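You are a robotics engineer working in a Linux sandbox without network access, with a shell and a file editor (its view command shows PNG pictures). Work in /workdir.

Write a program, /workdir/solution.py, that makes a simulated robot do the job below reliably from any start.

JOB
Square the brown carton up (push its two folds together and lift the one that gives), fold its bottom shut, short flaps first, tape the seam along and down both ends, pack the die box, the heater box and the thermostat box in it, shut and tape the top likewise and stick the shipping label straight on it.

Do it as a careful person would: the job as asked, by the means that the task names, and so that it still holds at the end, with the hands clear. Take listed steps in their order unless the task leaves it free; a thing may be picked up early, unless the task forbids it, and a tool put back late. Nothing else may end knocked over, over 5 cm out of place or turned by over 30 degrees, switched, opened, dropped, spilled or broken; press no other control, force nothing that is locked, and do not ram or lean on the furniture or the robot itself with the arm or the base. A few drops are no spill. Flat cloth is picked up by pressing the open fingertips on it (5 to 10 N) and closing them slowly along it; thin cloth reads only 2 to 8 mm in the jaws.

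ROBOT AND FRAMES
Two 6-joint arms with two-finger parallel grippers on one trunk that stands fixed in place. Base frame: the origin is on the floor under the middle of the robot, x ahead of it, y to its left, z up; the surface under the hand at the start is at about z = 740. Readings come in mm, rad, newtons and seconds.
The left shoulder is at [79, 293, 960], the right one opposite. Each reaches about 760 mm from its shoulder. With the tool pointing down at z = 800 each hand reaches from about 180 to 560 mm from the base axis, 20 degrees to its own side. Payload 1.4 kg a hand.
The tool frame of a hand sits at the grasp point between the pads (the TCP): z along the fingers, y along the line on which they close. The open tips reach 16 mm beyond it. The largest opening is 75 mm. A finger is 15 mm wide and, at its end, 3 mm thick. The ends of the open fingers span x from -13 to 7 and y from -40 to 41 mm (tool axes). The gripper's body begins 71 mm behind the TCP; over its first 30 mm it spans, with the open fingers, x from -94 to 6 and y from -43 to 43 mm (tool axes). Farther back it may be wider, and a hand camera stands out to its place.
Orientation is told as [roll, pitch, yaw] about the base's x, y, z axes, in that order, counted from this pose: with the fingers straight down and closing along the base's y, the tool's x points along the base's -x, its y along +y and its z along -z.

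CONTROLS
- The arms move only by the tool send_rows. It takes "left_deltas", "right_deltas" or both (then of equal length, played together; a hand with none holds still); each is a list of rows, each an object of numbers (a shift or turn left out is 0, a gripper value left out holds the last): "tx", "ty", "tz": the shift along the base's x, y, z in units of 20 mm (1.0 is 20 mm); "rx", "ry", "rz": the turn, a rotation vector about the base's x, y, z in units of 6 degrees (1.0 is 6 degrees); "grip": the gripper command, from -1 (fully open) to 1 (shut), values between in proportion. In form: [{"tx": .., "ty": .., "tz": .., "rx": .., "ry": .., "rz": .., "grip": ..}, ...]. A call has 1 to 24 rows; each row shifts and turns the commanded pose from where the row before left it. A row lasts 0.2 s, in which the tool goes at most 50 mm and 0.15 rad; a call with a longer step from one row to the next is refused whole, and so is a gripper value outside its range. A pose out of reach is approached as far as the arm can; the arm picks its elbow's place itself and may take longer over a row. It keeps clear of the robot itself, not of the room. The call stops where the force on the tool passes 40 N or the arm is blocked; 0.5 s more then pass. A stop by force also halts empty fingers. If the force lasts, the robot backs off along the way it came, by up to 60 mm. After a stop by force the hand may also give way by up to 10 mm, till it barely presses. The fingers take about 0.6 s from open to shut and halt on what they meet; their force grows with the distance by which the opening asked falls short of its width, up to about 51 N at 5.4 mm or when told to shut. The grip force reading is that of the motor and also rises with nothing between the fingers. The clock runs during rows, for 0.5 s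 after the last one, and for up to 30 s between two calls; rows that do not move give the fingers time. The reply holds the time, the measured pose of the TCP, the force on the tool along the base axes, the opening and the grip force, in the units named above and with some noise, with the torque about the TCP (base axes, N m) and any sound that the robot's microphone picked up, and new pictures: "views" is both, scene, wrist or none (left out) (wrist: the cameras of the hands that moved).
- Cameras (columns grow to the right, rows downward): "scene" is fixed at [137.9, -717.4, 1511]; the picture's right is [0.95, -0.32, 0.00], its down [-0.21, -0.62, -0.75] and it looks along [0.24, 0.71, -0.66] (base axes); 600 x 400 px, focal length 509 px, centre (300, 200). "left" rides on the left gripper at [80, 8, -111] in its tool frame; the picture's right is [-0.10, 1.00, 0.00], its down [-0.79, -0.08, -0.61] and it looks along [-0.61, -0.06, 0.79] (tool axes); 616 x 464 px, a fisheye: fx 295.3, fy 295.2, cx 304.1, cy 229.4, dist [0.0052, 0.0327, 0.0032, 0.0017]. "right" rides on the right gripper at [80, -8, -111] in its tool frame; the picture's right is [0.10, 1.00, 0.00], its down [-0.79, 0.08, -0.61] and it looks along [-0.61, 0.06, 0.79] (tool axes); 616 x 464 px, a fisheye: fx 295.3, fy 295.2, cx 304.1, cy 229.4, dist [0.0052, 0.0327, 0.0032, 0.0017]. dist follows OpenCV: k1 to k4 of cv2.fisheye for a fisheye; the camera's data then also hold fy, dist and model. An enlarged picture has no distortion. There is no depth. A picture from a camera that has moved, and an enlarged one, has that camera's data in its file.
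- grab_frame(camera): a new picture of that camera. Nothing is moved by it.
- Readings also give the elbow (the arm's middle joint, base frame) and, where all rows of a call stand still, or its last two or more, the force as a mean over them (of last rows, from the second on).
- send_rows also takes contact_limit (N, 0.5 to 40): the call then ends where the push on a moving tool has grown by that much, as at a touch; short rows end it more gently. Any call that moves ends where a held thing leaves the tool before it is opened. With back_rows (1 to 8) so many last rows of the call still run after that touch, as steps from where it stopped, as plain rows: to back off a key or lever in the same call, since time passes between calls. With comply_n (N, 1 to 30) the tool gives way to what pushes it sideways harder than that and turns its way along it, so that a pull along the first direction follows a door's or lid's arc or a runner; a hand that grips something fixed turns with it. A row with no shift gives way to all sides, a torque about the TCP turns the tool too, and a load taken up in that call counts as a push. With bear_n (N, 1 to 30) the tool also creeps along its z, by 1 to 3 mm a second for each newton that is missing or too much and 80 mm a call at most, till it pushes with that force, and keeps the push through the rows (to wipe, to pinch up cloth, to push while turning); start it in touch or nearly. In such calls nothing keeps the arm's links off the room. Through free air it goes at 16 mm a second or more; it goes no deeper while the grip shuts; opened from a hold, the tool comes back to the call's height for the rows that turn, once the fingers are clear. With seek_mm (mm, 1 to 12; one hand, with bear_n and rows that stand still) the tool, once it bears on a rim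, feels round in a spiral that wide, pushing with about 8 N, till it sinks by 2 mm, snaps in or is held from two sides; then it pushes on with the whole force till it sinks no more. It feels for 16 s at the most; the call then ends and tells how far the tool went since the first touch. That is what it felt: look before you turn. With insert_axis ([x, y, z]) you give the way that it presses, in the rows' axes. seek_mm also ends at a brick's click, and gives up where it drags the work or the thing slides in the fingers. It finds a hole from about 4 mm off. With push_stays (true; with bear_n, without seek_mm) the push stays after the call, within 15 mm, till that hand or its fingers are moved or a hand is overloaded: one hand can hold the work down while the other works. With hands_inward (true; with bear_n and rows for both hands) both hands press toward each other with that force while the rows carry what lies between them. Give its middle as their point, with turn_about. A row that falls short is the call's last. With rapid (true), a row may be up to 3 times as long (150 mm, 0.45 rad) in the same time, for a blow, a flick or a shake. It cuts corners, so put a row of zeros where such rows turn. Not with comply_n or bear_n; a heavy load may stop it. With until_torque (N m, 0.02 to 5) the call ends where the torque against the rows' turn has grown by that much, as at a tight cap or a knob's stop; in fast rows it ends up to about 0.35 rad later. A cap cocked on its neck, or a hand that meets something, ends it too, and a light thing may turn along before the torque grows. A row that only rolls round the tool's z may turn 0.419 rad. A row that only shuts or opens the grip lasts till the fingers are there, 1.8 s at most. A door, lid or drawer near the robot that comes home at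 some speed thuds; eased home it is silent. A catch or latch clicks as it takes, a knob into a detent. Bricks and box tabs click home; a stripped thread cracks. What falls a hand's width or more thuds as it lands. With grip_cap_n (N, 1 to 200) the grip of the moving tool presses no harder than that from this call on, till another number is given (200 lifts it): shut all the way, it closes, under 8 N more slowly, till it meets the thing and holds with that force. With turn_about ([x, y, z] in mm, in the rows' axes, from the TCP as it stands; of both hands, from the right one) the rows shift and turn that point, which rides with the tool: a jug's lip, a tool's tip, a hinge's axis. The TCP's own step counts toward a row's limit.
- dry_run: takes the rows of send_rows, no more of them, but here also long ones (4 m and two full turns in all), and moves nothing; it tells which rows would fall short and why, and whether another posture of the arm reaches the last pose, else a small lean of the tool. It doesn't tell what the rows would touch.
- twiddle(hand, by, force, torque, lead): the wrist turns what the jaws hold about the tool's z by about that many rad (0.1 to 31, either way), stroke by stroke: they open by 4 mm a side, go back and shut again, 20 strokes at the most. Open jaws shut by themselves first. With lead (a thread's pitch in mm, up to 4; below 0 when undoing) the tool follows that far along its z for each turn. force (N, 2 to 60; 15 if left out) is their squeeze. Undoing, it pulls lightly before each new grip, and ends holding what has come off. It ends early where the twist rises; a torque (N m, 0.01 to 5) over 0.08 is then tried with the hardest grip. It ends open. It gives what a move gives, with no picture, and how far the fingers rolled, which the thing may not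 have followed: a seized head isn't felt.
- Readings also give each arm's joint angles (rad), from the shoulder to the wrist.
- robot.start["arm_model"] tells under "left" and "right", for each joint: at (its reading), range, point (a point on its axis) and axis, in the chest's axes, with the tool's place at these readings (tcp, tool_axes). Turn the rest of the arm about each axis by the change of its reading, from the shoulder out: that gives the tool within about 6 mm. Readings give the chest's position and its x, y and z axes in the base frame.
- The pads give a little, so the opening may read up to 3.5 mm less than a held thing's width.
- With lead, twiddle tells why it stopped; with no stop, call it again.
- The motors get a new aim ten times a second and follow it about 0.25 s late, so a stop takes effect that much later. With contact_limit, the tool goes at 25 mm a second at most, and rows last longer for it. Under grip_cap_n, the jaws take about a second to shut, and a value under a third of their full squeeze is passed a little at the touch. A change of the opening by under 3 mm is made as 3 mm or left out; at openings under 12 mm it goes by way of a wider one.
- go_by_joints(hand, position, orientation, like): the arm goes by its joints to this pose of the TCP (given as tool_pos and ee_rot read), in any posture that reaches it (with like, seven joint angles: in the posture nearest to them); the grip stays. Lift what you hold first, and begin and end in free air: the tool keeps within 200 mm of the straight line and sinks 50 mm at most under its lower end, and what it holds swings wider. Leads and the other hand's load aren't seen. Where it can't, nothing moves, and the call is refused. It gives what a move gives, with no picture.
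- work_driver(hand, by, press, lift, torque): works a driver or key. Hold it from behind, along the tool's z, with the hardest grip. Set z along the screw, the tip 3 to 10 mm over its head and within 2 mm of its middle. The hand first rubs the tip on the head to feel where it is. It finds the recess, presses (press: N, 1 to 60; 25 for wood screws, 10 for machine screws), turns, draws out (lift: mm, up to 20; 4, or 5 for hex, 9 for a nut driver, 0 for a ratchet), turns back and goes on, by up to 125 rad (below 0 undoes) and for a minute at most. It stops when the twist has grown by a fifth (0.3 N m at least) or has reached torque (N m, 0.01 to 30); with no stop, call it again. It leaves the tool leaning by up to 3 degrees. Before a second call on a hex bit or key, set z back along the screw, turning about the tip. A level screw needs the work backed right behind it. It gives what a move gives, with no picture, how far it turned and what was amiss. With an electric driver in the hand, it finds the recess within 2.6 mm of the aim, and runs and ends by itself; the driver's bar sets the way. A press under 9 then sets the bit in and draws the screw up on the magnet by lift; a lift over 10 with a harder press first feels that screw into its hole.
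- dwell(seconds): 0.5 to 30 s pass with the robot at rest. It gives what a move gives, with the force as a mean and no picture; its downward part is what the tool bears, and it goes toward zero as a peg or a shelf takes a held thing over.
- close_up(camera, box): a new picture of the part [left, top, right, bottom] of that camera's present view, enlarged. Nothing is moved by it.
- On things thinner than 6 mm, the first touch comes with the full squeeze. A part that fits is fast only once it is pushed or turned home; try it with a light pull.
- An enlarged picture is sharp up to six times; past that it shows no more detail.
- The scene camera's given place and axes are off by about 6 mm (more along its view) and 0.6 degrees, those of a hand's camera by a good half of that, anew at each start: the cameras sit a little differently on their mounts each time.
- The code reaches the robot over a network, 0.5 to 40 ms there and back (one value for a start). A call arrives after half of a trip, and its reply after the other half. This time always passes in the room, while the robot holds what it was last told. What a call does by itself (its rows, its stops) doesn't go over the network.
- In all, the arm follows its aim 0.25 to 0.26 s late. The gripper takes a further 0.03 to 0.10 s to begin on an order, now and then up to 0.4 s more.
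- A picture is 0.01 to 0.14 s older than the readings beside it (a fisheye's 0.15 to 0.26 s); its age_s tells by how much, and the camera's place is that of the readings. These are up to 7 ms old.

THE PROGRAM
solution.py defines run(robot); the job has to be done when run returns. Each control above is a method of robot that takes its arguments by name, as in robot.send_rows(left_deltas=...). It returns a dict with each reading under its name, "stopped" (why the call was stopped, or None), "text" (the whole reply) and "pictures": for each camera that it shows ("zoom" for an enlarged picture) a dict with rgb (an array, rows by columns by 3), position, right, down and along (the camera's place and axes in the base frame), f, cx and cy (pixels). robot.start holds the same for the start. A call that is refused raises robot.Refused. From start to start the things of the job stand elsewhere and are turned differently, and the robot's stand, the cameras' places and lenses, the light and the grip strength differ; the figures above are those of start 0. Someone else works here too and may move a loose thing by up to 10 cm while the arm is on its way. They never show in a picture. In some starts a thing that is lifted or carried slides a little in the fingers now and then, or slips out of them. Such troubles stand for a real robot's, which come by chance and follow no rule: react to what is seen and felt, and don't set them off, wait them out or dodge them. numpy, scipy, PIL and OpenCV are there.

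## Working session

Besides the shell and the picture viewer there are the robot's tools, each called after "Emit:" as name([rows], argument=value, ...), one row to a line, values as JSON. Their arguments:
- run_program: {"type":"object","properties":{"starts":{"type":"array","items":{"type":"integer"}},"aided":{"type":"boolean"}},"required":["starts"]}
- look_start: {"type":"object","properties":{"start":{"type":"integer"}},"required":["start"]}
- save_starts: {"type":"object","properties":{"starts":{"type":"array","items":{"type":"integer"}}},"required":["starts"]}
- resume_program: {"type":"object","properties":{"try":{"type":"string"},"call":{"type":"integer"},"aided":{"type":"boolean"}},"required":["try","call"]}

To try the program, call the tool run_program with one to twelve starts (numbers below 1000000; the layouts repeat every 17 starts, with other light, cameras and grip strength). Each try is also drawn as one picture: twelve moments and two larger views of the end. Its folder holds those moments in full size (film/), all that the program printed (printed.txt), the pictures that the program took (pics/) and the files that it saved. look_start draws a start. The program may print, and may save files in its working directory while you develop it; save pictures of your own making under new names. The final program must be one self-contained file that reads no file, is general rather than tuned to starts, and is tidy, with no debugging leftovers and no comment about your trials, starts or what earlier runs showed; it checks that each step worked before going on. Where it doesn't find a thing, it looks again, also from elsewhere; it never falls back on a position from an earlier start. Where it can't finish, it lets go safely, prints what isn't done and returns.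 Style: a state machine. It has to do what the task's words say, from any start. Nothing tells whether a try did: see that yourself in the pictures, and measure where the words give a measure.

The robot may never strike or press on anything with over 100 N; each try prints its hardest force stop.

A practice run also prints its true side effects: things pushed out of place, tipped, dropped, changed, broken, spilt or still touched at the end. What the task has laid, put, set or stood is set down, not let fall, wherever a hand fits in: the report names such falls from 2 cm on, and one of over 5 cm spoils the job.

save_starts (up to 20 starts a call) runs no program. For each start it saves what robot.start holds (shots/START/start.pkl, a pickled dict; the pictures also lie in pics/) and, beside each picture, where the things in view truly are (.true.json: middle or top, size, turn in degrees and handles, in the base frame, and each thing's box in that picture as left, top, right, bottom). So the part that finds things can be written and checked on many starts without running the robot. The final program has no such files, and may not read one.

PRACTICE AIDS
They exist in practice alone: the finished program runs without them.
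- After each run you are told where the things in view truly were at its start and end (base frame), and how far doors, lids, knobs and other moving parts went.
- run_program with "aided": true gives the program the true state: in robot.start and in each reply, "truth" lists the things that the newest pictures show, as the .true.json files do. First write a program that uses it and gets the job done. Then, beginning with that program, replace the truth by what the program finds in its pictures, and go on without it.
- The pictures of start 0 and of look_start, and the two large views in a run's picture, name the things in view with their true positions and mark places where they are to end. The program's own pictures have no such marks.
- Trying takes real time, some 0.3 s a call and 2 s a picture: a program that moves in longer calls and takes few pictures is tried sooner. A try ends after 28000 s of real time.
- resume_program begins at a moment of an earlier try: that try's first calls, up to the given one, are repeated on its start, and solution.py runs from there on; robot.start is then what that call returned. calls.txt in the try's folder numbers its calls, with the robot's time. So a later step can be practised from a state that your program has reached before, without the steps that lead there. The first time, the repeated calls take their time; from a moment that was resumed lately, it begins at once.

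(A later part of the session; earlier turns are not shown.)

```bash
cd /workdir && cat src/a_geo.py src/b_arm.py
```

```text
import collections
import math

import cv2
import numpy as np
from scipy.spatial.transform import Rotation

EX, EY, EZ = np.eye(3)
FLAT = np.array([1.0, 1.0, 0.0])
DOWN = np.diag([-1.0, 1.0, -1.0])
HANDS = LEFT, RIGHT = ('left', 'right')
OTHER = {LEFT: RIGHT, RIGHT: LEFT}
TABLE = 740.0
TCP, TIP = np.zeros(3), 16*EZ
TOUCH = np.zeros(3)
CORNERS = np.array([(x, y, z) for x in (-1, 1) for y in (-1, 1) for z in (-1, 1)], float)


class Trouble(Exception):
    """A step did not work."""


def expect(condition, otherwise):
    if not condition:
        raise Trouble(otherwise)


def V(*values):
    return np.array(values, float)


def norm(v):
    return float(np.linalg.norm(v))


def unit(v):
    return v/np.linalg.norm(v, axis=-1, keepdims=True)


def dot(a, b):
    return (a*b).sum(-1)


def cross(a, b):
    return a[..., [1, 2, 0]]*b[..., [2, 0, 1]] - a[..., [2, 0, 1]]*b[..., [1, 2, 0]]


def sind(a):
    return np.sin(np.radians(a))


def cosd(a):
    return np.cos(np.radians(a))


def tand(a):
    return np.tan(np.radians(a))


def heading(v):
    return math.degrees(math.atan2(v[1], v[0]))


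def toward(degrees):
    return V(cosd(degrees), sind(degrees), 0)


def wrap(a, period=360.0):
    return (a + period/2) % period - period/2


def exp_rot(v):
    return cv2.Rodrigues(np.asarray(v, float))[0]


def log_rot(R):
    return Rotation.from_matrix(R).as_rotvec()


def rot(axis, degrees):
    return exp_rot(unit(axis)*math.radians(degrees))


def rz(degrees):
    return rot(EZ, degrees)


def frame(z, y=None, x=None):
    """Tool axes from the fingers' direction and a wish for the y or the x axis."""
    z = unit(z)
    x = unit(cross(y, z) if y is not None else x - z*(x @ z))
    return np.column_stack([x, cross(z, x), z])


def on_table(p):
    return V(p[0], p[1], TABLE)


# ---------------------------------------------------------------- the arms

def grid(*axes):
    """All combinations of these values, one in each row."""
    return np.stack(np.meshgrid(*axes, indexing='ij'), -1).reshape(-1, len(axes)).astype(float)


def turns(degrees):
    return Rotation.from_rotvec(np.outer(np.radians(degrees), EZ)).as_matrix()


class Arm:
    """Kinematics of one arm, and what it takes to make its soft joints arrive.

    Joint angles are those of the motors; the true arm differs from them by offset, and is shifted as a whole."""
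    UPPER, FORE, CRANK, WRIST, HAND = 264.0, math.hypot(245, 60), math.atan2(60, 245), 74.0, V(44, 0, 166.35)
    STIFFNESS = V(80, 80, 80, 10, 10, 10)
    FRICTION = V(6, 21, 19, 21, 17, 17)*1e-3
    TIPS, FINGERS, PALM, HAND_BALLS, LINKS = 8, 26, 36, 41, 12

    def __init__(self, hand, start):
        self.side = 1 if hand == LEFT else -1
        self.base = V(*start['chest position']) + V(60, 300*self.side, 0)
        self.low, self.high = np.delete(start['arm_model'][hand]['range'], 2, axis=0).T
        self.offset, self.shift = np.zeros(6), np.zeros(3)
        self.load, self.held, self.gap = None, np.zeros((0, 4)), 75.0
        self.sag, self.drag = np.zeros(6), self.FRICTION.copy()
        self.doubt = np.array([np.diag([10e-3, 0.3*f])**2 for f in self.FRICTION])

    def rest(self, q):
        """Takes this posture as both wanted and commanded."""
        self.q = self.believed = self.seen = self.command = q
        self.lean, self.effort, self.trim = np.zeros((3, 6))

    def plane(self, azimuth):
        c, s = np.cos(azimuth)[..., None], np.sin(azimuth)[..., None]
        return c*EX + s*EY, c*EY - s*EX

    def chain(self, q):
        """Shoulder, elbow, knuckle, wrist and TCP, the tool's axes and the six joint axes."""
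        q = (q + self.offset)[..., None]
        out, left = self.plane(-self.side*q[..., 0, 0])

        def link(angle):
            return np.sin(angle)*out + np.cos(angle)*EZ
        pitch = q[..., 1:4, :].sum(-2)
        shoulder = self.base + self.shift + 20*out
        elbow = shoulder + self.UPPER*link(q[..., 1, :])
        knuckle = elbow + self.FORE*link(q[..., 1, :] + q[..., 2, :] - self.CRANK)
        wrist = knuckle + self.WRIST*link(pitch)
        back = link(pitch + math.pi/2)
        z = np.sin(q[..., 4, :])*link(pitch) - self.side*np.cos(q[..., 4, :])*left
        x = np.cos(q[..., 5, :])*back - self.side*np.sin(q[..., 5, :])*cross(z, back)
        tcp = wrist + self.HAND[0]*x + self.HAND[2]*z
        axes = [-self.side*EZ + 0*z, left, left, left, -self.side*back, -self.side*z]
        return np.stack([shoulder, elbow, knuckle, wrist, tcp], -2), np.stack([x, cross(z, x), z], -1), np.stack(axes, -2)

    def pose(self, q):
        points, R, _ = self.chain(q)
        return points[..., 4, :], R

    def solve(self, p, R):
        """Joint angles for poses of the TCP, and by how many degrees they are within reach."""
        x, z = R[..., 0], R[..., 2]
        wrist = p - R @ self.HAND - self.base - self.shift
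        azimuth = np.arctan2(wrist[..., 1], wrist[..., 0])
        out, left = self.plane(azimuth)
        pitch = (np.arctan2(dot(z, out), z[..., 2]) + 1) % (2*math.pi) - 1
        back = np.cos(pitch)[..., None]*out - np.sin(pitch)[..., None]*EZ
        a, b = dot(wrist, out) - 20 - self.WRIST*np.sin(pitch), wrist[..., 2] - self.WRIST*np.cos(pitch)
        bend = np.arccos(np.clip((a*a + b*b - self.UPPER**2 - self.FORE**2)/(2*self.UPPER*self.FORE), -1, 1))
        lift = np.arctan2(a, b) - np.arctan2(self.FORE*np.sin(bend), self.UPPER + self.FORE*np.cos(bend))
        q = np.stack([-self.side*azimuth, lift, bend + self.CRANK, pitch - lift - bend - self.CRANK,
                      np.arccos(np.clip(-self.side*dot(z, left), -1, 1)),
                      -self.side*np.arctan2(dot(cross(back, x), z), dot(back, x))], -1) - self.offset
        return q, self.margin(q) - np.maximum(0, np.hypot(a, b) - self.UPPER - self.FORE)

    def margin(self, q):
        """Degrees to the joints' ends, to the stretched elbow and to the wrist over the shoulder."""
        lift, bend, pitch = q[..., 1], q[..., 2] - self.CRANK, q[..., 1:4].sum(-1)
        reach = 20 + self.UPPER*np.sin(lift) + self.FORE*np.sin(lift + bend) + self.WRIST*np.sin(pitch)
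        ends = np.degrees(np.minimum(q - self.low, self.high - q).min(-1))
        return np.minimum(np.minimum(ends, np.degrees(bend) - 15), (reach - 90)/3)

    def levers(self, q, point):
        """How a point of the tool moves with each joint."""
        points, R, axes = self.chain(q)
        return cross(axes, points[4] + R @ point - np.vstack([self.base, points[[0, 1, 2, 3, 3]]]))

    def windup(self, q, force, point):
        """How far the joints must be wound up to bear the load and exert this force at a point of the tool."""
        torque = self.levers(q, point) @ force
        if self.load is not None:
            torque = torque + self.load[0]*self.levers(q, self.load[1])[:, 2]
        return torque/1000/self.STIFFNESS

    def aim(self, q, effort):
        """The posture to command so that the joints come to q."""
        self.lean = np.clip(self.lean + (q - self.believed)/0.004, -1, 1)
        self.q = self.believed = q
        self.effort = effort
        self.command = np.clip(q + self.sag + self.lean*self.drag + effort, self.low + 0.01, self.high - 0.01)
        self.command[2] = max(self.command[2], self.CRANK + 0.1)
        return self.command

    def observe(self, q):
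        """In free air: learns each joint's sag and friction (a Kalman filter) from where it came to rest."""
        moved, wound = q - self.seen, self.command - q - self.effort
        for j in range(6):
            P = self.doubt[j] + np.diag([2e-3 + 0.01*min(1.0, norm(moved)), 3e-4])**2
            if abs(self.lean[j]) > 0.95 and moved[j]*self.lean[j] > 0.006:
                H = V(1, np.sign(self.lean[j]))
                gain = P @ H/(H @ P @ H + 4e-3**2)
                step = gain*np.clip(wound[j] - self.sag[j] - H[1]*self.drag[j], -0.04, 0.04)
                self.sag[j] += step[0]
                self.drag[j] = np.clip(self.drag[j] + step[1], 0.4*self.FRICTION[j], 2*self.FRICTION[j])
                P = P - np.outer(gain, H @ P)
            self.doubt[j] = P
        self.sag = np.clip(self.sag, wound - 1.2*self.drag, wound + 1.2*self.drag)
        self.lean = np.clip((wound - self.sag)/self.drag, -1, 1)
        self.believed = self.seen = q

    def steer(self, q, normals, point, gain):
        """In touch: winds the joints up against the error that lies across these directions."""
        error = self.q - q
        if len(normals):
            N = self.levers(self.q, point) @ np.array(normals).T
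            give = N/self.STIFFNESS[:, None]
            error = error - give @ np.linalg.solve(N.T @ give, N.T @ error)
        self.trim = self.trim + gain*error

    def spheres(self, q, gap=None):
        """Centres and radii of balls that cover the arm, the hand and what it holds; the fingertips come first."""
        half = (self.gap if gap is None else gap)/2
        fingers = [(x, s*(half + r - 1), z, r) for z, xs, r in (
            (12, (-3, 2), 4), (-2, (-11, 0), 6), (-18, (-22, -2), 8), (-35, (-38, -21, -4), 10), (-53, (-72, -50, -28, -7), 13))
            for x in xs for s in (-1, 1)]
        body = [(x, y, -84, 14) for x in (-80, -56, -32, -8) for y in (-29, 29)] + [(-80, 0, -84, 14), (-8, 0, -84, 14)]
        rest = [(-44, 0, -115, 31), (-44, 0, -145, 33), (20, 0, -115, 10), (50, 0, -120, 10), (90, 0, -121, 20)]
        local = np.vstack([fingers + body + rest, self.held])
        points, R, axes = self.chain(q)
        shoulder, elbow, knuckle, wrist, tcp = (points[..., k, :] for k in range(5))
        crank = elbow + 60*unit(cross(knuckle - elbow, axes[..., 2, :]))
        links = [wrist, wrist + 45*self.side*axes[..., 4, :], knuckle] + [knuckle + s*(crank - knuckle) for s in (0.25, 0.5, 0.75, 1)]
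        links += [elbow + s*(shoulder - elbow) for s in (0, 0.25, 0.5, 0.75, 1)]
        centres = np.concatenate([tcp[..., None, :] + local[:, :3] @ np.swapaxes(R, -1, -2), np.stack(links, -2)], -2)
        return centres, np.concatenate([local[:, 3], [38, 33, 42, 38, 38, 45, 50, 48, 40, 40, 40, 45]])


class Goal:
    """Where a point of the tool is to go, with the tool's axes and the opening; any push means that it touches."""

    def __init__(self, at=None, R=None, gap=None, push=None, point=TIP, q=None):
        self.at, self.R, self.gap, self.point, self.q = at, R, gap, point, q
        self.touch = push is not None
        self.push = push if self.touch else np.zeros(3)


class Rig:
    """Both arms: turns goals into rows and keeps the readings."""

    def __init__(self, robot):
        self.robot, self.now, self.heard = robot, robot.start, ''
        self.arm, self.nominal = ({h: Arm(h, robot.start) for h in HANDS} for _ in range(2))
        self.sent, self.adrift = {}, set()
        for h in HANDS:
            self.rest(h)

    def rest(self, h):
        self.arm[h].rest(self.joints(h))
        self.sent[h] = self.reading(h)

    def realign(self):
        """After a stop the commanded pose isn't known for sure; a move by the joints, in free air, sets it anew."""
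        for h in sorted(self.adrift):
            self.adrift.remove(h)
            p, R = self.sent[h]
            self.call('go_by_joints', hand=h, position=p.tolist(), orientation=Rotation.from_matrix(R @ DOWN).as_euler('xyz').tolist(),
                      like=list(self.now[h + '_joint angles']))
            self.arm[h].observe(self.joints(h))

    def call(self, name, **arguments):
        try:
            reply = getattr(self.robot, name)(**arguments)
        except self.robot.Refused as why:
            raise Trouble(f'the robot refused: {why}') from why
        if 'left_tool_pos' in reply:
            self.now = reply
        self.heard += ''.join(line for line in reply['text'].split('\n') if line.startswith('heard'))
        return reply

    def reading(self, h):
        return V(*self.now[h + '_tool_pos']), Rotation.from_euler('xyz', self.now[h + '_ee_rot']).as_matrix() @ DOWN

    def joints(self, h):
        return self.nominal[h].solve(*self.reading(h))[0]

    def pose(self, h):
        return self.arm[h].pose(self.joints(h))

    def where(self, h, point=TIP):
        p, R = self.pose(h)
        return p + R @ point

    def wanted(self, h, point=TIP):
        p, R = self.arm[h].pose(self.arm[h].q)
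        return p + R @ point, R

    def gap(self, h):
        return self.now[h + '_finger_gap']

    def leg(self, h, goal, speed, turn):
        """Number of rows to a goal, and the joints as a function of the share of the way."""
        arm = self.arm[h]
        q0, (p0, R0) = arm.q, self.wanted(h, goal.point)
        if goal.q is not None:
            p, R = arm.pose(q0 + np.linspace(0, 1, 6)[:, None]*(goal.q - q0))
            way = np.linalg.norm(np.diff(p + R @ goal.point, axis=0), axis=1).max()*5
            swing = max(norm(log_rot(b @ a.T)) for a, b in zip(R, R[1:]))*5
            return max(way/speed, math.degrees(max(swing, np.abs(goal.q - q0).max()/1.5))/turn)/0.2, lambda s: q0 + s*(goal.q - q0)
        shift = np.zeros(3) if goal.at is None else goal.at - p0
        swing = np.zeros(3) if goal.R is None else log_rot(goal.R @ R0.T)

        def joints(s):
            R = exp_rot(s*swing) @ R0
            q, margin = arm.solve(p0 + s*shift - R @ goal.point, R)
            self.margin = min(self.margin, margin)
            return np.clip(q, arm.low + 0.02, arm.high - 0.02)
        return max(norm(shift)/speed, math.degrees(norm(swing))/turn)/0.2, joints

    def move(self, speed=230, turn=40, hold=0, settle=0, cap=None, **ways):
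        """Moves the named hands through their goals, in step; with settle, till they are that near (mm)."""
        ways = {h: w if isinstance(w, list) else [w] for h, w in ways.items() if w}
        rows = {h: [] for h in ways}
        self.margin = 90.0
        last = max(map(len, ways.values())) - 1
        for k in range(last + 1):
            goals = {h: w[min(k, len(w) - 1)] for h, w in ways.items()}
            legs = {h: self.leg(h, g, speed, turn) for h, g in goals.items()}
            length = max(leg[0] for leg in legs.values())
            head, tail = [0.5]*int(k == 0 and length > 1.5), [0.6, 0.25]*(k == last)
            steps = head + [1.0]*max(k < last, math.ceil(length - sum(head + tail) - 0.05)) + tail
            effort = {h: self.arm[h].effort for h in ways}
            for h, g in goals.items():
                self.arm[h].trim = self.arm[h].trim*g.touch
            for s in np.cumsum(steps)/sum(steps):
                aims = {}
                for h, g in goals.items():
                    arm, q = self.arm[h], legs[h][1](s)
                    wound = (1 - s)*effort[h] + s*(arm.windup(q, g.push, g.point) + arm.trim)
                    aims[h] = self.nominal[h].pose(arm.aim(q, wound))
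                self.add_rows(rows, aims, goals)
        self.send({h: r + [{'tx': 0.0}]*hold for h, r in rows.items()}, **({'grip_cap_n': cap} if cap else {}))
        free = [h for h, g in goals.items() if not g.touch]
        for h in goals:
            if h in free and h not in self.adrift:
                self.arm[h].observe(self.joints(h))
            self.arm[h].seen = self.joints(h)
        for _ in range(3*bool(settle)):
            off = {h: Goal(point=goals[h].point) for h in free
                   if norm(self.where(h, goals[h].point) - self.wanted(h, goals[h].point)[0]) > settle}
            if off:
                self.move(**off)

    def steer(self, h, normals=(), point=TIP, gain=0.6):
        self.arm[h].steer(self.joints(h), normals, point, gain)

    def add_rows(self, rows, aims, goals):
        steps = {h: np.concatenate([(p - self.sent[h][0])/20, np.degrees(log_rot(R @ self.sent[h][1].T))/6])
                 for h, (p, R) in aims.items()}
        parts = math.ceil(max(max(norm(s[:3])/2.48, norm(s[3:])/1.42, 1e-6) for s in steps.values()))
        for h, step in steps.items():
            row = dict(zip(('tx', 'ty', 'tz', 'rx', 'ry', 'rz'), map(float, step/parts)))
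            if goals[h].gap is not None:
                row['grip'] = float(np.clip(1 - goals[h].gap/37.5, -1, 1))
            rows[h] += [row]*parts
            self.sent[h] = aims[h]

    def send(self, rows, **options):
        for i in range(0, len(next(iter(rows.values()))), 24):
            reply = self.call('send_rows', **{h + '_deltas': r[i:i + 24] for h, r in rows.items()}, **options)
            for h in HANDS:
                self.arm[h].gap = self.gap(h)
            if reply['stopped'] or 'out of reach' in reply['text']:
                for h in rows:
                    self.rest(h)
                self.adrift |= set(rows)
                raise Trouble(f"the {' and '.join(rows)} hand was stopped: {reply['stopped'] or 'out of reach'}")
```

```bash
cd /workdir && cat src/c_things.py src/d_space.py
```

```text
# ---------------------------------------------------------------- the things

class Block:
    """A box, or a cylinder about its third axis; its paint tells how it looks."""
    RING = np.array([(cosd(a), sind(a), z) for a in range(0, 360, 18) for z in (-1, 1)])

    def __init__(self, centre, size, paint=None, axes=np.eye(3), hull=CORNERS):
        self.centre, self.half, self.paint, self.axes, self.hull = V(*centre), V(*size)/2, paint, axes, hull

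    def corners(self):
        return self.centre + (self.hull*self.half) @ self.axes.T

    def placed(self, p, R):
        return Block(p + R @ self.centre, 2*self.half, self.paint, R @ self.axes, self.hull)

    def distance(self, points):
        d = np.abs((points - self.centre) @ self.axes)
        if self.hull is self.RING:
            d[..., 0], d[..., 1] = np.hypot(d[..., 0], d[..., 1]), 0
        d = d - self.half
        return np.linalg.norm(np.maximum(d, 0), axis=-1) + np.minimum(d.max(-1), 0)


class Thing:
    """Something that rests on the table. Its state x is its place, its heading and what else may vary, each with a doubt.

    Its form is a list of blocks; it may also have one of the other forms. It looks the same after a turn by period;
    enough is the share of its edges that a picture has to show."""

    def __init__(self, form, period=360, enough=0.5, doubt=(15, 15, 10), weight=2.4):
        self.form, self.other_forms, self.period, self.enough, self.weight = form, [], period, enough, weight
        self.doubt, self.x, self.raised = V(*doubt), np.zeros(len(doubt)), 0.0

    @property
    def place(self):
        return on_table(self.x)

    @property
    def axes(self):
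        return rz(self.x[2])

    def blocks(self, x=None):
        x = self.x if x is None else x
        return [part.placed(on_table(x) + self.raised*EZ, rz(x[2])) for part in self.form]

    def corners(self, x=None):
        return np.vstack([block.corners() for block in self.blocks(x)])

    def balls(self):
        """Centres and radii of balls that fill it, in its own axes."""
        found = []
        for part in self.form:
            radius = min(part.half.min(), 15)
            if radius > 5:
                points = grid(*(np.linspace(radius - half, half - radius, math.ceil(half/radius - 0.3)) for half in part.half))
                points = part.centre + points @ part.axes.T
                found += [(*p, radius + 2) for p in points[part.distance(points) < 5 - radius]]
        return np.array(found).reshape(-1, 4)


class Held(Thing):
    """Something in the fingers, with its origin and axes as they should be; x is its shift and turn in the tool's axes."""

    def __init__(self, form, origin, axes, tcp, R, doubt):
        super().__init__(form, doubt=doubt)
        self.frames = origin, axes, tcp, R

    def pose(self, x):
        origin, axes, tcp, R = self.frames
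        turn = exp_rot(R @ np.radians(x[3:]))
        return tcp + R @ x[:3] + turn @ (origin - tcp), turn @ axes

    def blocks(self, x=None):
        return [part.placed(*self.pose(self.x if x is None else x)) for part in self.form]


Form = collections.namedtuple('Form', 'lying lower_shut upper_shut')


class Carton(Thing):
    """The carton. x also holds the angle between its walls, and those of the upper flaps: short -x, +x, long -y, +y.

    Where it lies, the upper flaps are those at its own -y."""
    LONG, SHORT, WALL, FLAP, CARD = 200.0, 140.0, 101.0, 70.0, 4.0
    CREASES = 47, 47, 51, 51
    LYING, STANDING, BOTTOM_UP = Form(True, False, False), Form(False, False, False), Form(False, False, True)
    ON_ITS_SIDE, OPEN, SHUT = Form(True, True, False), Form(False, True, False), Form(False, True, True)

    def __init__(self):
        super().__init__(self.LYING, 180, 0.4, (15, 15, 10, 0, 0, 0, 0, 0))
        self.x[3] = 2.0

    def middle(self, x=None):
        """The middle of the walls."""
        x = self.x if x is None else x
        if self.form.lying:
            return on_table(x) + (self.CARD + self.SHORT/2*abs(sind(x[3])))*EZ
        return on_table(x) + (52 if self.form.lower_shut else 121)*EZ

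    @property
    def top(self):
        return self.middle() + 53*EZ

    @property
    def flat(self):
        return self.form.lying and self.x[3] < 15

    def reach(self):
        """Half its length and half its width on the table."""
        return V(170 if self.flat else 104, 121 if self.form.lying else 74)

    def crease(self, flap):
        """The middle of an upper flap's crease, and the way from there across the standing carton."""
        inward = (1, -1)[flap % 2]*toward(self.x[2] + self.x[3]*(flap > 1))
        return self.middle() - ((self.LONG, self.SHORT)[flap > 1] + self.CARD)/2*inward + self.CREASES[flap]*EZ, inward

    def blocks(self, x=None):
        x = self.x if x is None else x
        slant, parts = toward(x[3]), []
        for k, (along, width, across, depth) in enumerate([(slant, self.SHORT, EX, self.LONG)]*2 + [(EX, self.LONG, slant, self.SHORT)]*2):
            side = (-1, 1)[k % 2]
            out = cross(along, EZ)*side*(1 if k < 2 else -1)
            middle = side*depth/2*across + self.CARD/2*out
            parts.append(Block(middle, (width + 4, self.CARD, self.WALL), 'card', np.column_stack([along, out, EZ])))
            for end, angle in ((1, 90 if self.form.upper_shut else x[4 + k]), (-1, 90*self.form.lower_shut)):
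                flap = cosd(angle)*end*EZ - sind(angle)*out
                parts.append(Block(middle + self.CREASES[k]*end*EZ + self.FLAP/2*flap, (width - 5, self.CARD, self.FLAP), 'card',
                                   np.column_stack([along, cross(flap, along), flap])))
        R = rz(x[2]) @ rot(EX, 90) if self.form.lying else rz(x[2])
        return [part.placed(self.middle(x), R) for part in parts]


BOXES = {'heater box': [Block((0, 0, 18), (115, 46, 36)), Block((0, 0, 36), (115, 46, 0.1), 'pale'),
                        Block((0, 0, 36), (96, 30, 0.1), 'ink')],
         'die box': [Block((0, 0, 20), (110, 52, 40), 'green')], 'thermostat box': [Block((0, 0, 19), (62, 46, 38), 'orange')]}
GUN = [Block((-86.7, -18.5, 29), (127, 20, 29), 'red'), Block((36.4, 9.2, 29), (106, 106, 48), 'orange', hull=Block.RING),
       Block((36.4, 9.2, 54), (74, 74, 1), 'hub', hull=Block.RING), Block((141, -50, 29), (25, 25, 52), 'dark', hull=Block.RING),
       Block((100, -35, 29), (80, 30, 48), None, rz(-20))]
FEEDER = [Block((0, 30.3, 36.5), (119, 109, 73), 'dark'), Block((0, 0, 75), (76, 114, 0.2), 'white')]
LABEL = [Block((0, 0, 0), (76, 114, 0.2), 'white')]
SHEET = [Block((0, 0, 0), (420, 306, 1)), Block((101, -95, 1), (97, 68, 1), 'card'),
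         Block((-97, -101, 1), (92, 70, 1), 'card', hull=Block.RING), Block((-45, 0, 1), (84, 62, 1), 'card', hull=Block.RING)]
LEAFLET = [part.placed(V(0, -20, 132), rot(EX, 60)) for part in SHEET]
FINGER = np.array([(6, 0, 16), (6, 3, 16), (-7, 0, 16), (6, 0, -10), (-18, 0, -10), (6, 8, -10)], float)


def things_of_the_job():
    things = {'carton': Carton(), 'label feeder': Thing(FEEDER), 'tape gun': Thing(GUN)}
    return things | {name: Thing(form, 180, 0.65, weight=1.5) for name, form in reversed(BOXES.items())}


# ---------------------------------------------------------------- free space

class Space:
    """Plans the arms' ways among the things that are known."""

    def __init__(self, rig):
        self.rig, self.arm, self.things = rig, rig.arm, {}
        chest = V(*rig.now['chest position'])
        self.body = [Block(chest - 400*EZ, (376, 1100, 600)), Block(chest - 260*EZ, (216, 1000, 600))]
        self.room_parts = [Block((500, 0, TABLE - 200), (2000, 3000, 400))]
        self.random = np.random.default_rng(0)

    def blocks(self, without=()):
        return [block for name, thing in self.things.items() if name not in without for block in thing.blocks()]

    def distance(self, points, without=()):
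        """From each point to the nearest thing."""
        return np.min([block.distance(points) for block in self.blocks(without)], 0)

    def clearance(self, h, q, gap=None, without=(), touching=(), tips=True):
        """Least distance from an arm in these postures to the things, the table and the robot's body.

        The things without are left out; those that it is touching don't count for the fingers, nor does anything for loose tips."""
        centres, radii = self.arm[h].spheres(q, gap)
        parts = [(self.body, slice(3 - Arm.LINKS)), (self.blocks([*without, *touching]) + self.room_parts, slice(0 if tips else Arm.TIPS, None)),
                 ([block for name in touching for block in self.things[name].blocks()], slice(Arm.FINGERS, None))]
        return np.min([(block.distance(centres[..., balls, :]) - radii[balls]).min(-1) for blocks, balls in parts for block in blocks], 0)

    def apart(self, left, right, gaps=(None, None)):
        """Least distance between the arms in these postures."""
        (a, ra), (b, rb) = self.arm[LEFT].spheres(left, gaps[0]), self.arm[RIGHT].spheres(right, gaps[1])
        square = dot(a, a)[..., :, None] + dot(b, b)[..., None, :] - 2*a @ np.swapaxes(b, -1, -2)
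        return (np.sqrt(np.maximum(square, 0)) - ra[:, None] - rb).min((-1, -2))

    def room(self, moving, gap=None):
        """Clearance of the moving arms, also from each other."""
        q = {h: moving.get(h, self.arm[h].q) for h in HANDS}
        least = self.apart(q[LEFT], q[RIGHT]) - 25
        for h in moving:
            least = np.minimum(least, self.clearance(h, q[h]))
        return least

    def free(self, start, end, need):
        """Is the straight way by the joints clear? Near its ends less room will do."""
        n = 2 + int(max(np.abs(end[h] - start[h]).max() for h in end)/0.05)
        s = np.linspace(0, 1, n)
        room = self.room({h: start[h] + s[:, None]*(end[h] - start[h]) for h in end})
        steps = np.arange(n)
        return bool((room >= np.minimum(need, np.minimum(room[0] + 3*steps, room[-1] + 3*steps[::-1]) - 2)).all())

    def route(self, h, end):
        """Postures that lead one arm to a posture."""
        arm = self.arm[h]
        start = arm.q
        for need in (25, 12):
            if self.free({h: start}, {h: end}, need):
                return [end]
            share = self.random.uniform(size=(600, 1))
            vias = start + share*(end - start) + self.random.normal(size=(600, 6))*0.35*self.random.uniform(0.3, 1.5, (600, 1))
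            vias = vias[arm.margin(vias) > 10]
            vias = vias[self.room({h: vias}) > need + 10]
            vias = sorted(vias, key=lambda q: norm(q - start) + norm(q - end))[:80]
            first, second = [], []
            for via in vias:
                there, onward = self.free({h: start}, {h: via}, need), self.free({h: via}, {h: end}, need)
                if there and onward:
                    return [via, end]
                first += [via]*there
                second += [via]*onward
            pairs = sorted(((a, b) for a in first[:12] for b in second[:12]), key=lambda pair: norm(pair[0] - pair[1]))
            for a, b in pairs[:40]:
                if self.free({h: a}, {h: b}, need):
                    return [a, b, end]
        return None

    def travel(self, gaps={}, **ends):
        """Takes the named arms to these postures: together if that is clear, else one by one."""
        ends = {h: q for h, q in ends.items() if np.abs(q - self.arm[h].q).max() > 0.005 or h in gaps}
        if ends and self.free({h: self.arm[h].q for h in ends}, ends, 25):
            return self.rig.move(**{h: Goal(q=q, gap=gaps.get(h)) for h, q in ends.items()})
        while ends:
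            for h in ends:
                way = self.route(h, ends[h]) if self.room({h: ends[h]}) > -15 else None
                if way is not None:
                    self.rig.move(**{h: [Goal(q=q, gap=gaps.get(h)) for q in way]})
                    del ends[h]
                    break
            else:
                raise Trouble(f"no free way for the {' or '.join(ends)} arm")

    def rate(self, h, at, R, point=TIP, **how):
        """How well poses are reached: the lesser of the joints' margin (degrees) and the clearance (mm)."""
        q, margin = self.arm[h].solve(at - R @ point, R)
        return np.minimum(margin, self.clearance(h, q, **how) + 5)

    def approach(self, **goals):
        """Takes the named hands to goals in free air."""
        self.travel({h: goal.gap for h, goal in goals.items() if goal.gap is not None},
                    **{h: self.posture(h, goal.at, goal.R, goal.point) for h, goal in goals.items()})

    def posture(self, h, at, R, point=TIP):
        q, margin = self.arm[h].solve(at - R @ point, R)
        if margin < -5:
            raise Trouble(f'out of reach for the {h} arm')
        return q

    def hiding(self, h, q, eye, points):
        """The share of these points that an arm hides from a camera."""
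        centres, radii = self.arm[h].spheres(q)
        sight, offset = unit(points - eye), centres - eye
        along = offset @ sight.T
        hit = (dot(offset, offset)[..., None] - along**2 < (radii[:, None] + 8)**2) & (along < np.linalg.norm(points - eye, axis=1))
        return hit.any(-2).mean(-1)

    def make_way(self, eye, points, hands=HANDS, berth=0):
        """Takes the arms out of a camera's sight of these points, and at least a berth away from them."""
        ends = {}
        for h in hands:
            arm = self.arm[h]
            turns = (0, 20) if h == LEFT else (-100, -80, -60, -40, -20, 0, 20)
            q = np.radians([(turn, lift, bend, np.clip(pitch - lift - bend, -70, 70), 90, 0) for turn in turns
                            for lift in (-40, -20, 0, 20) for bend in (60, 80, 100, 120) for pitch in (120, 160)])
            q[:, 5] = np.clip(arm.q[5], -0.8, 0.8)
            q = np.vstack([arm.q, q])
            near = np.linalg.norm((arm.spheres(q)[0] - points.mean(0))*FLAT, axis=-1).min(1) < berth
            cost = np.abs(q - arm.q).max(1) + 12*self.hiding(h, q, eye, points) + 10*near
            ends[h] = q[np.argmin(cost + 20*((self.room({h: q}) < 30) | (arm.margin(q) < 8)))]
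        self.travel(**ends)
```

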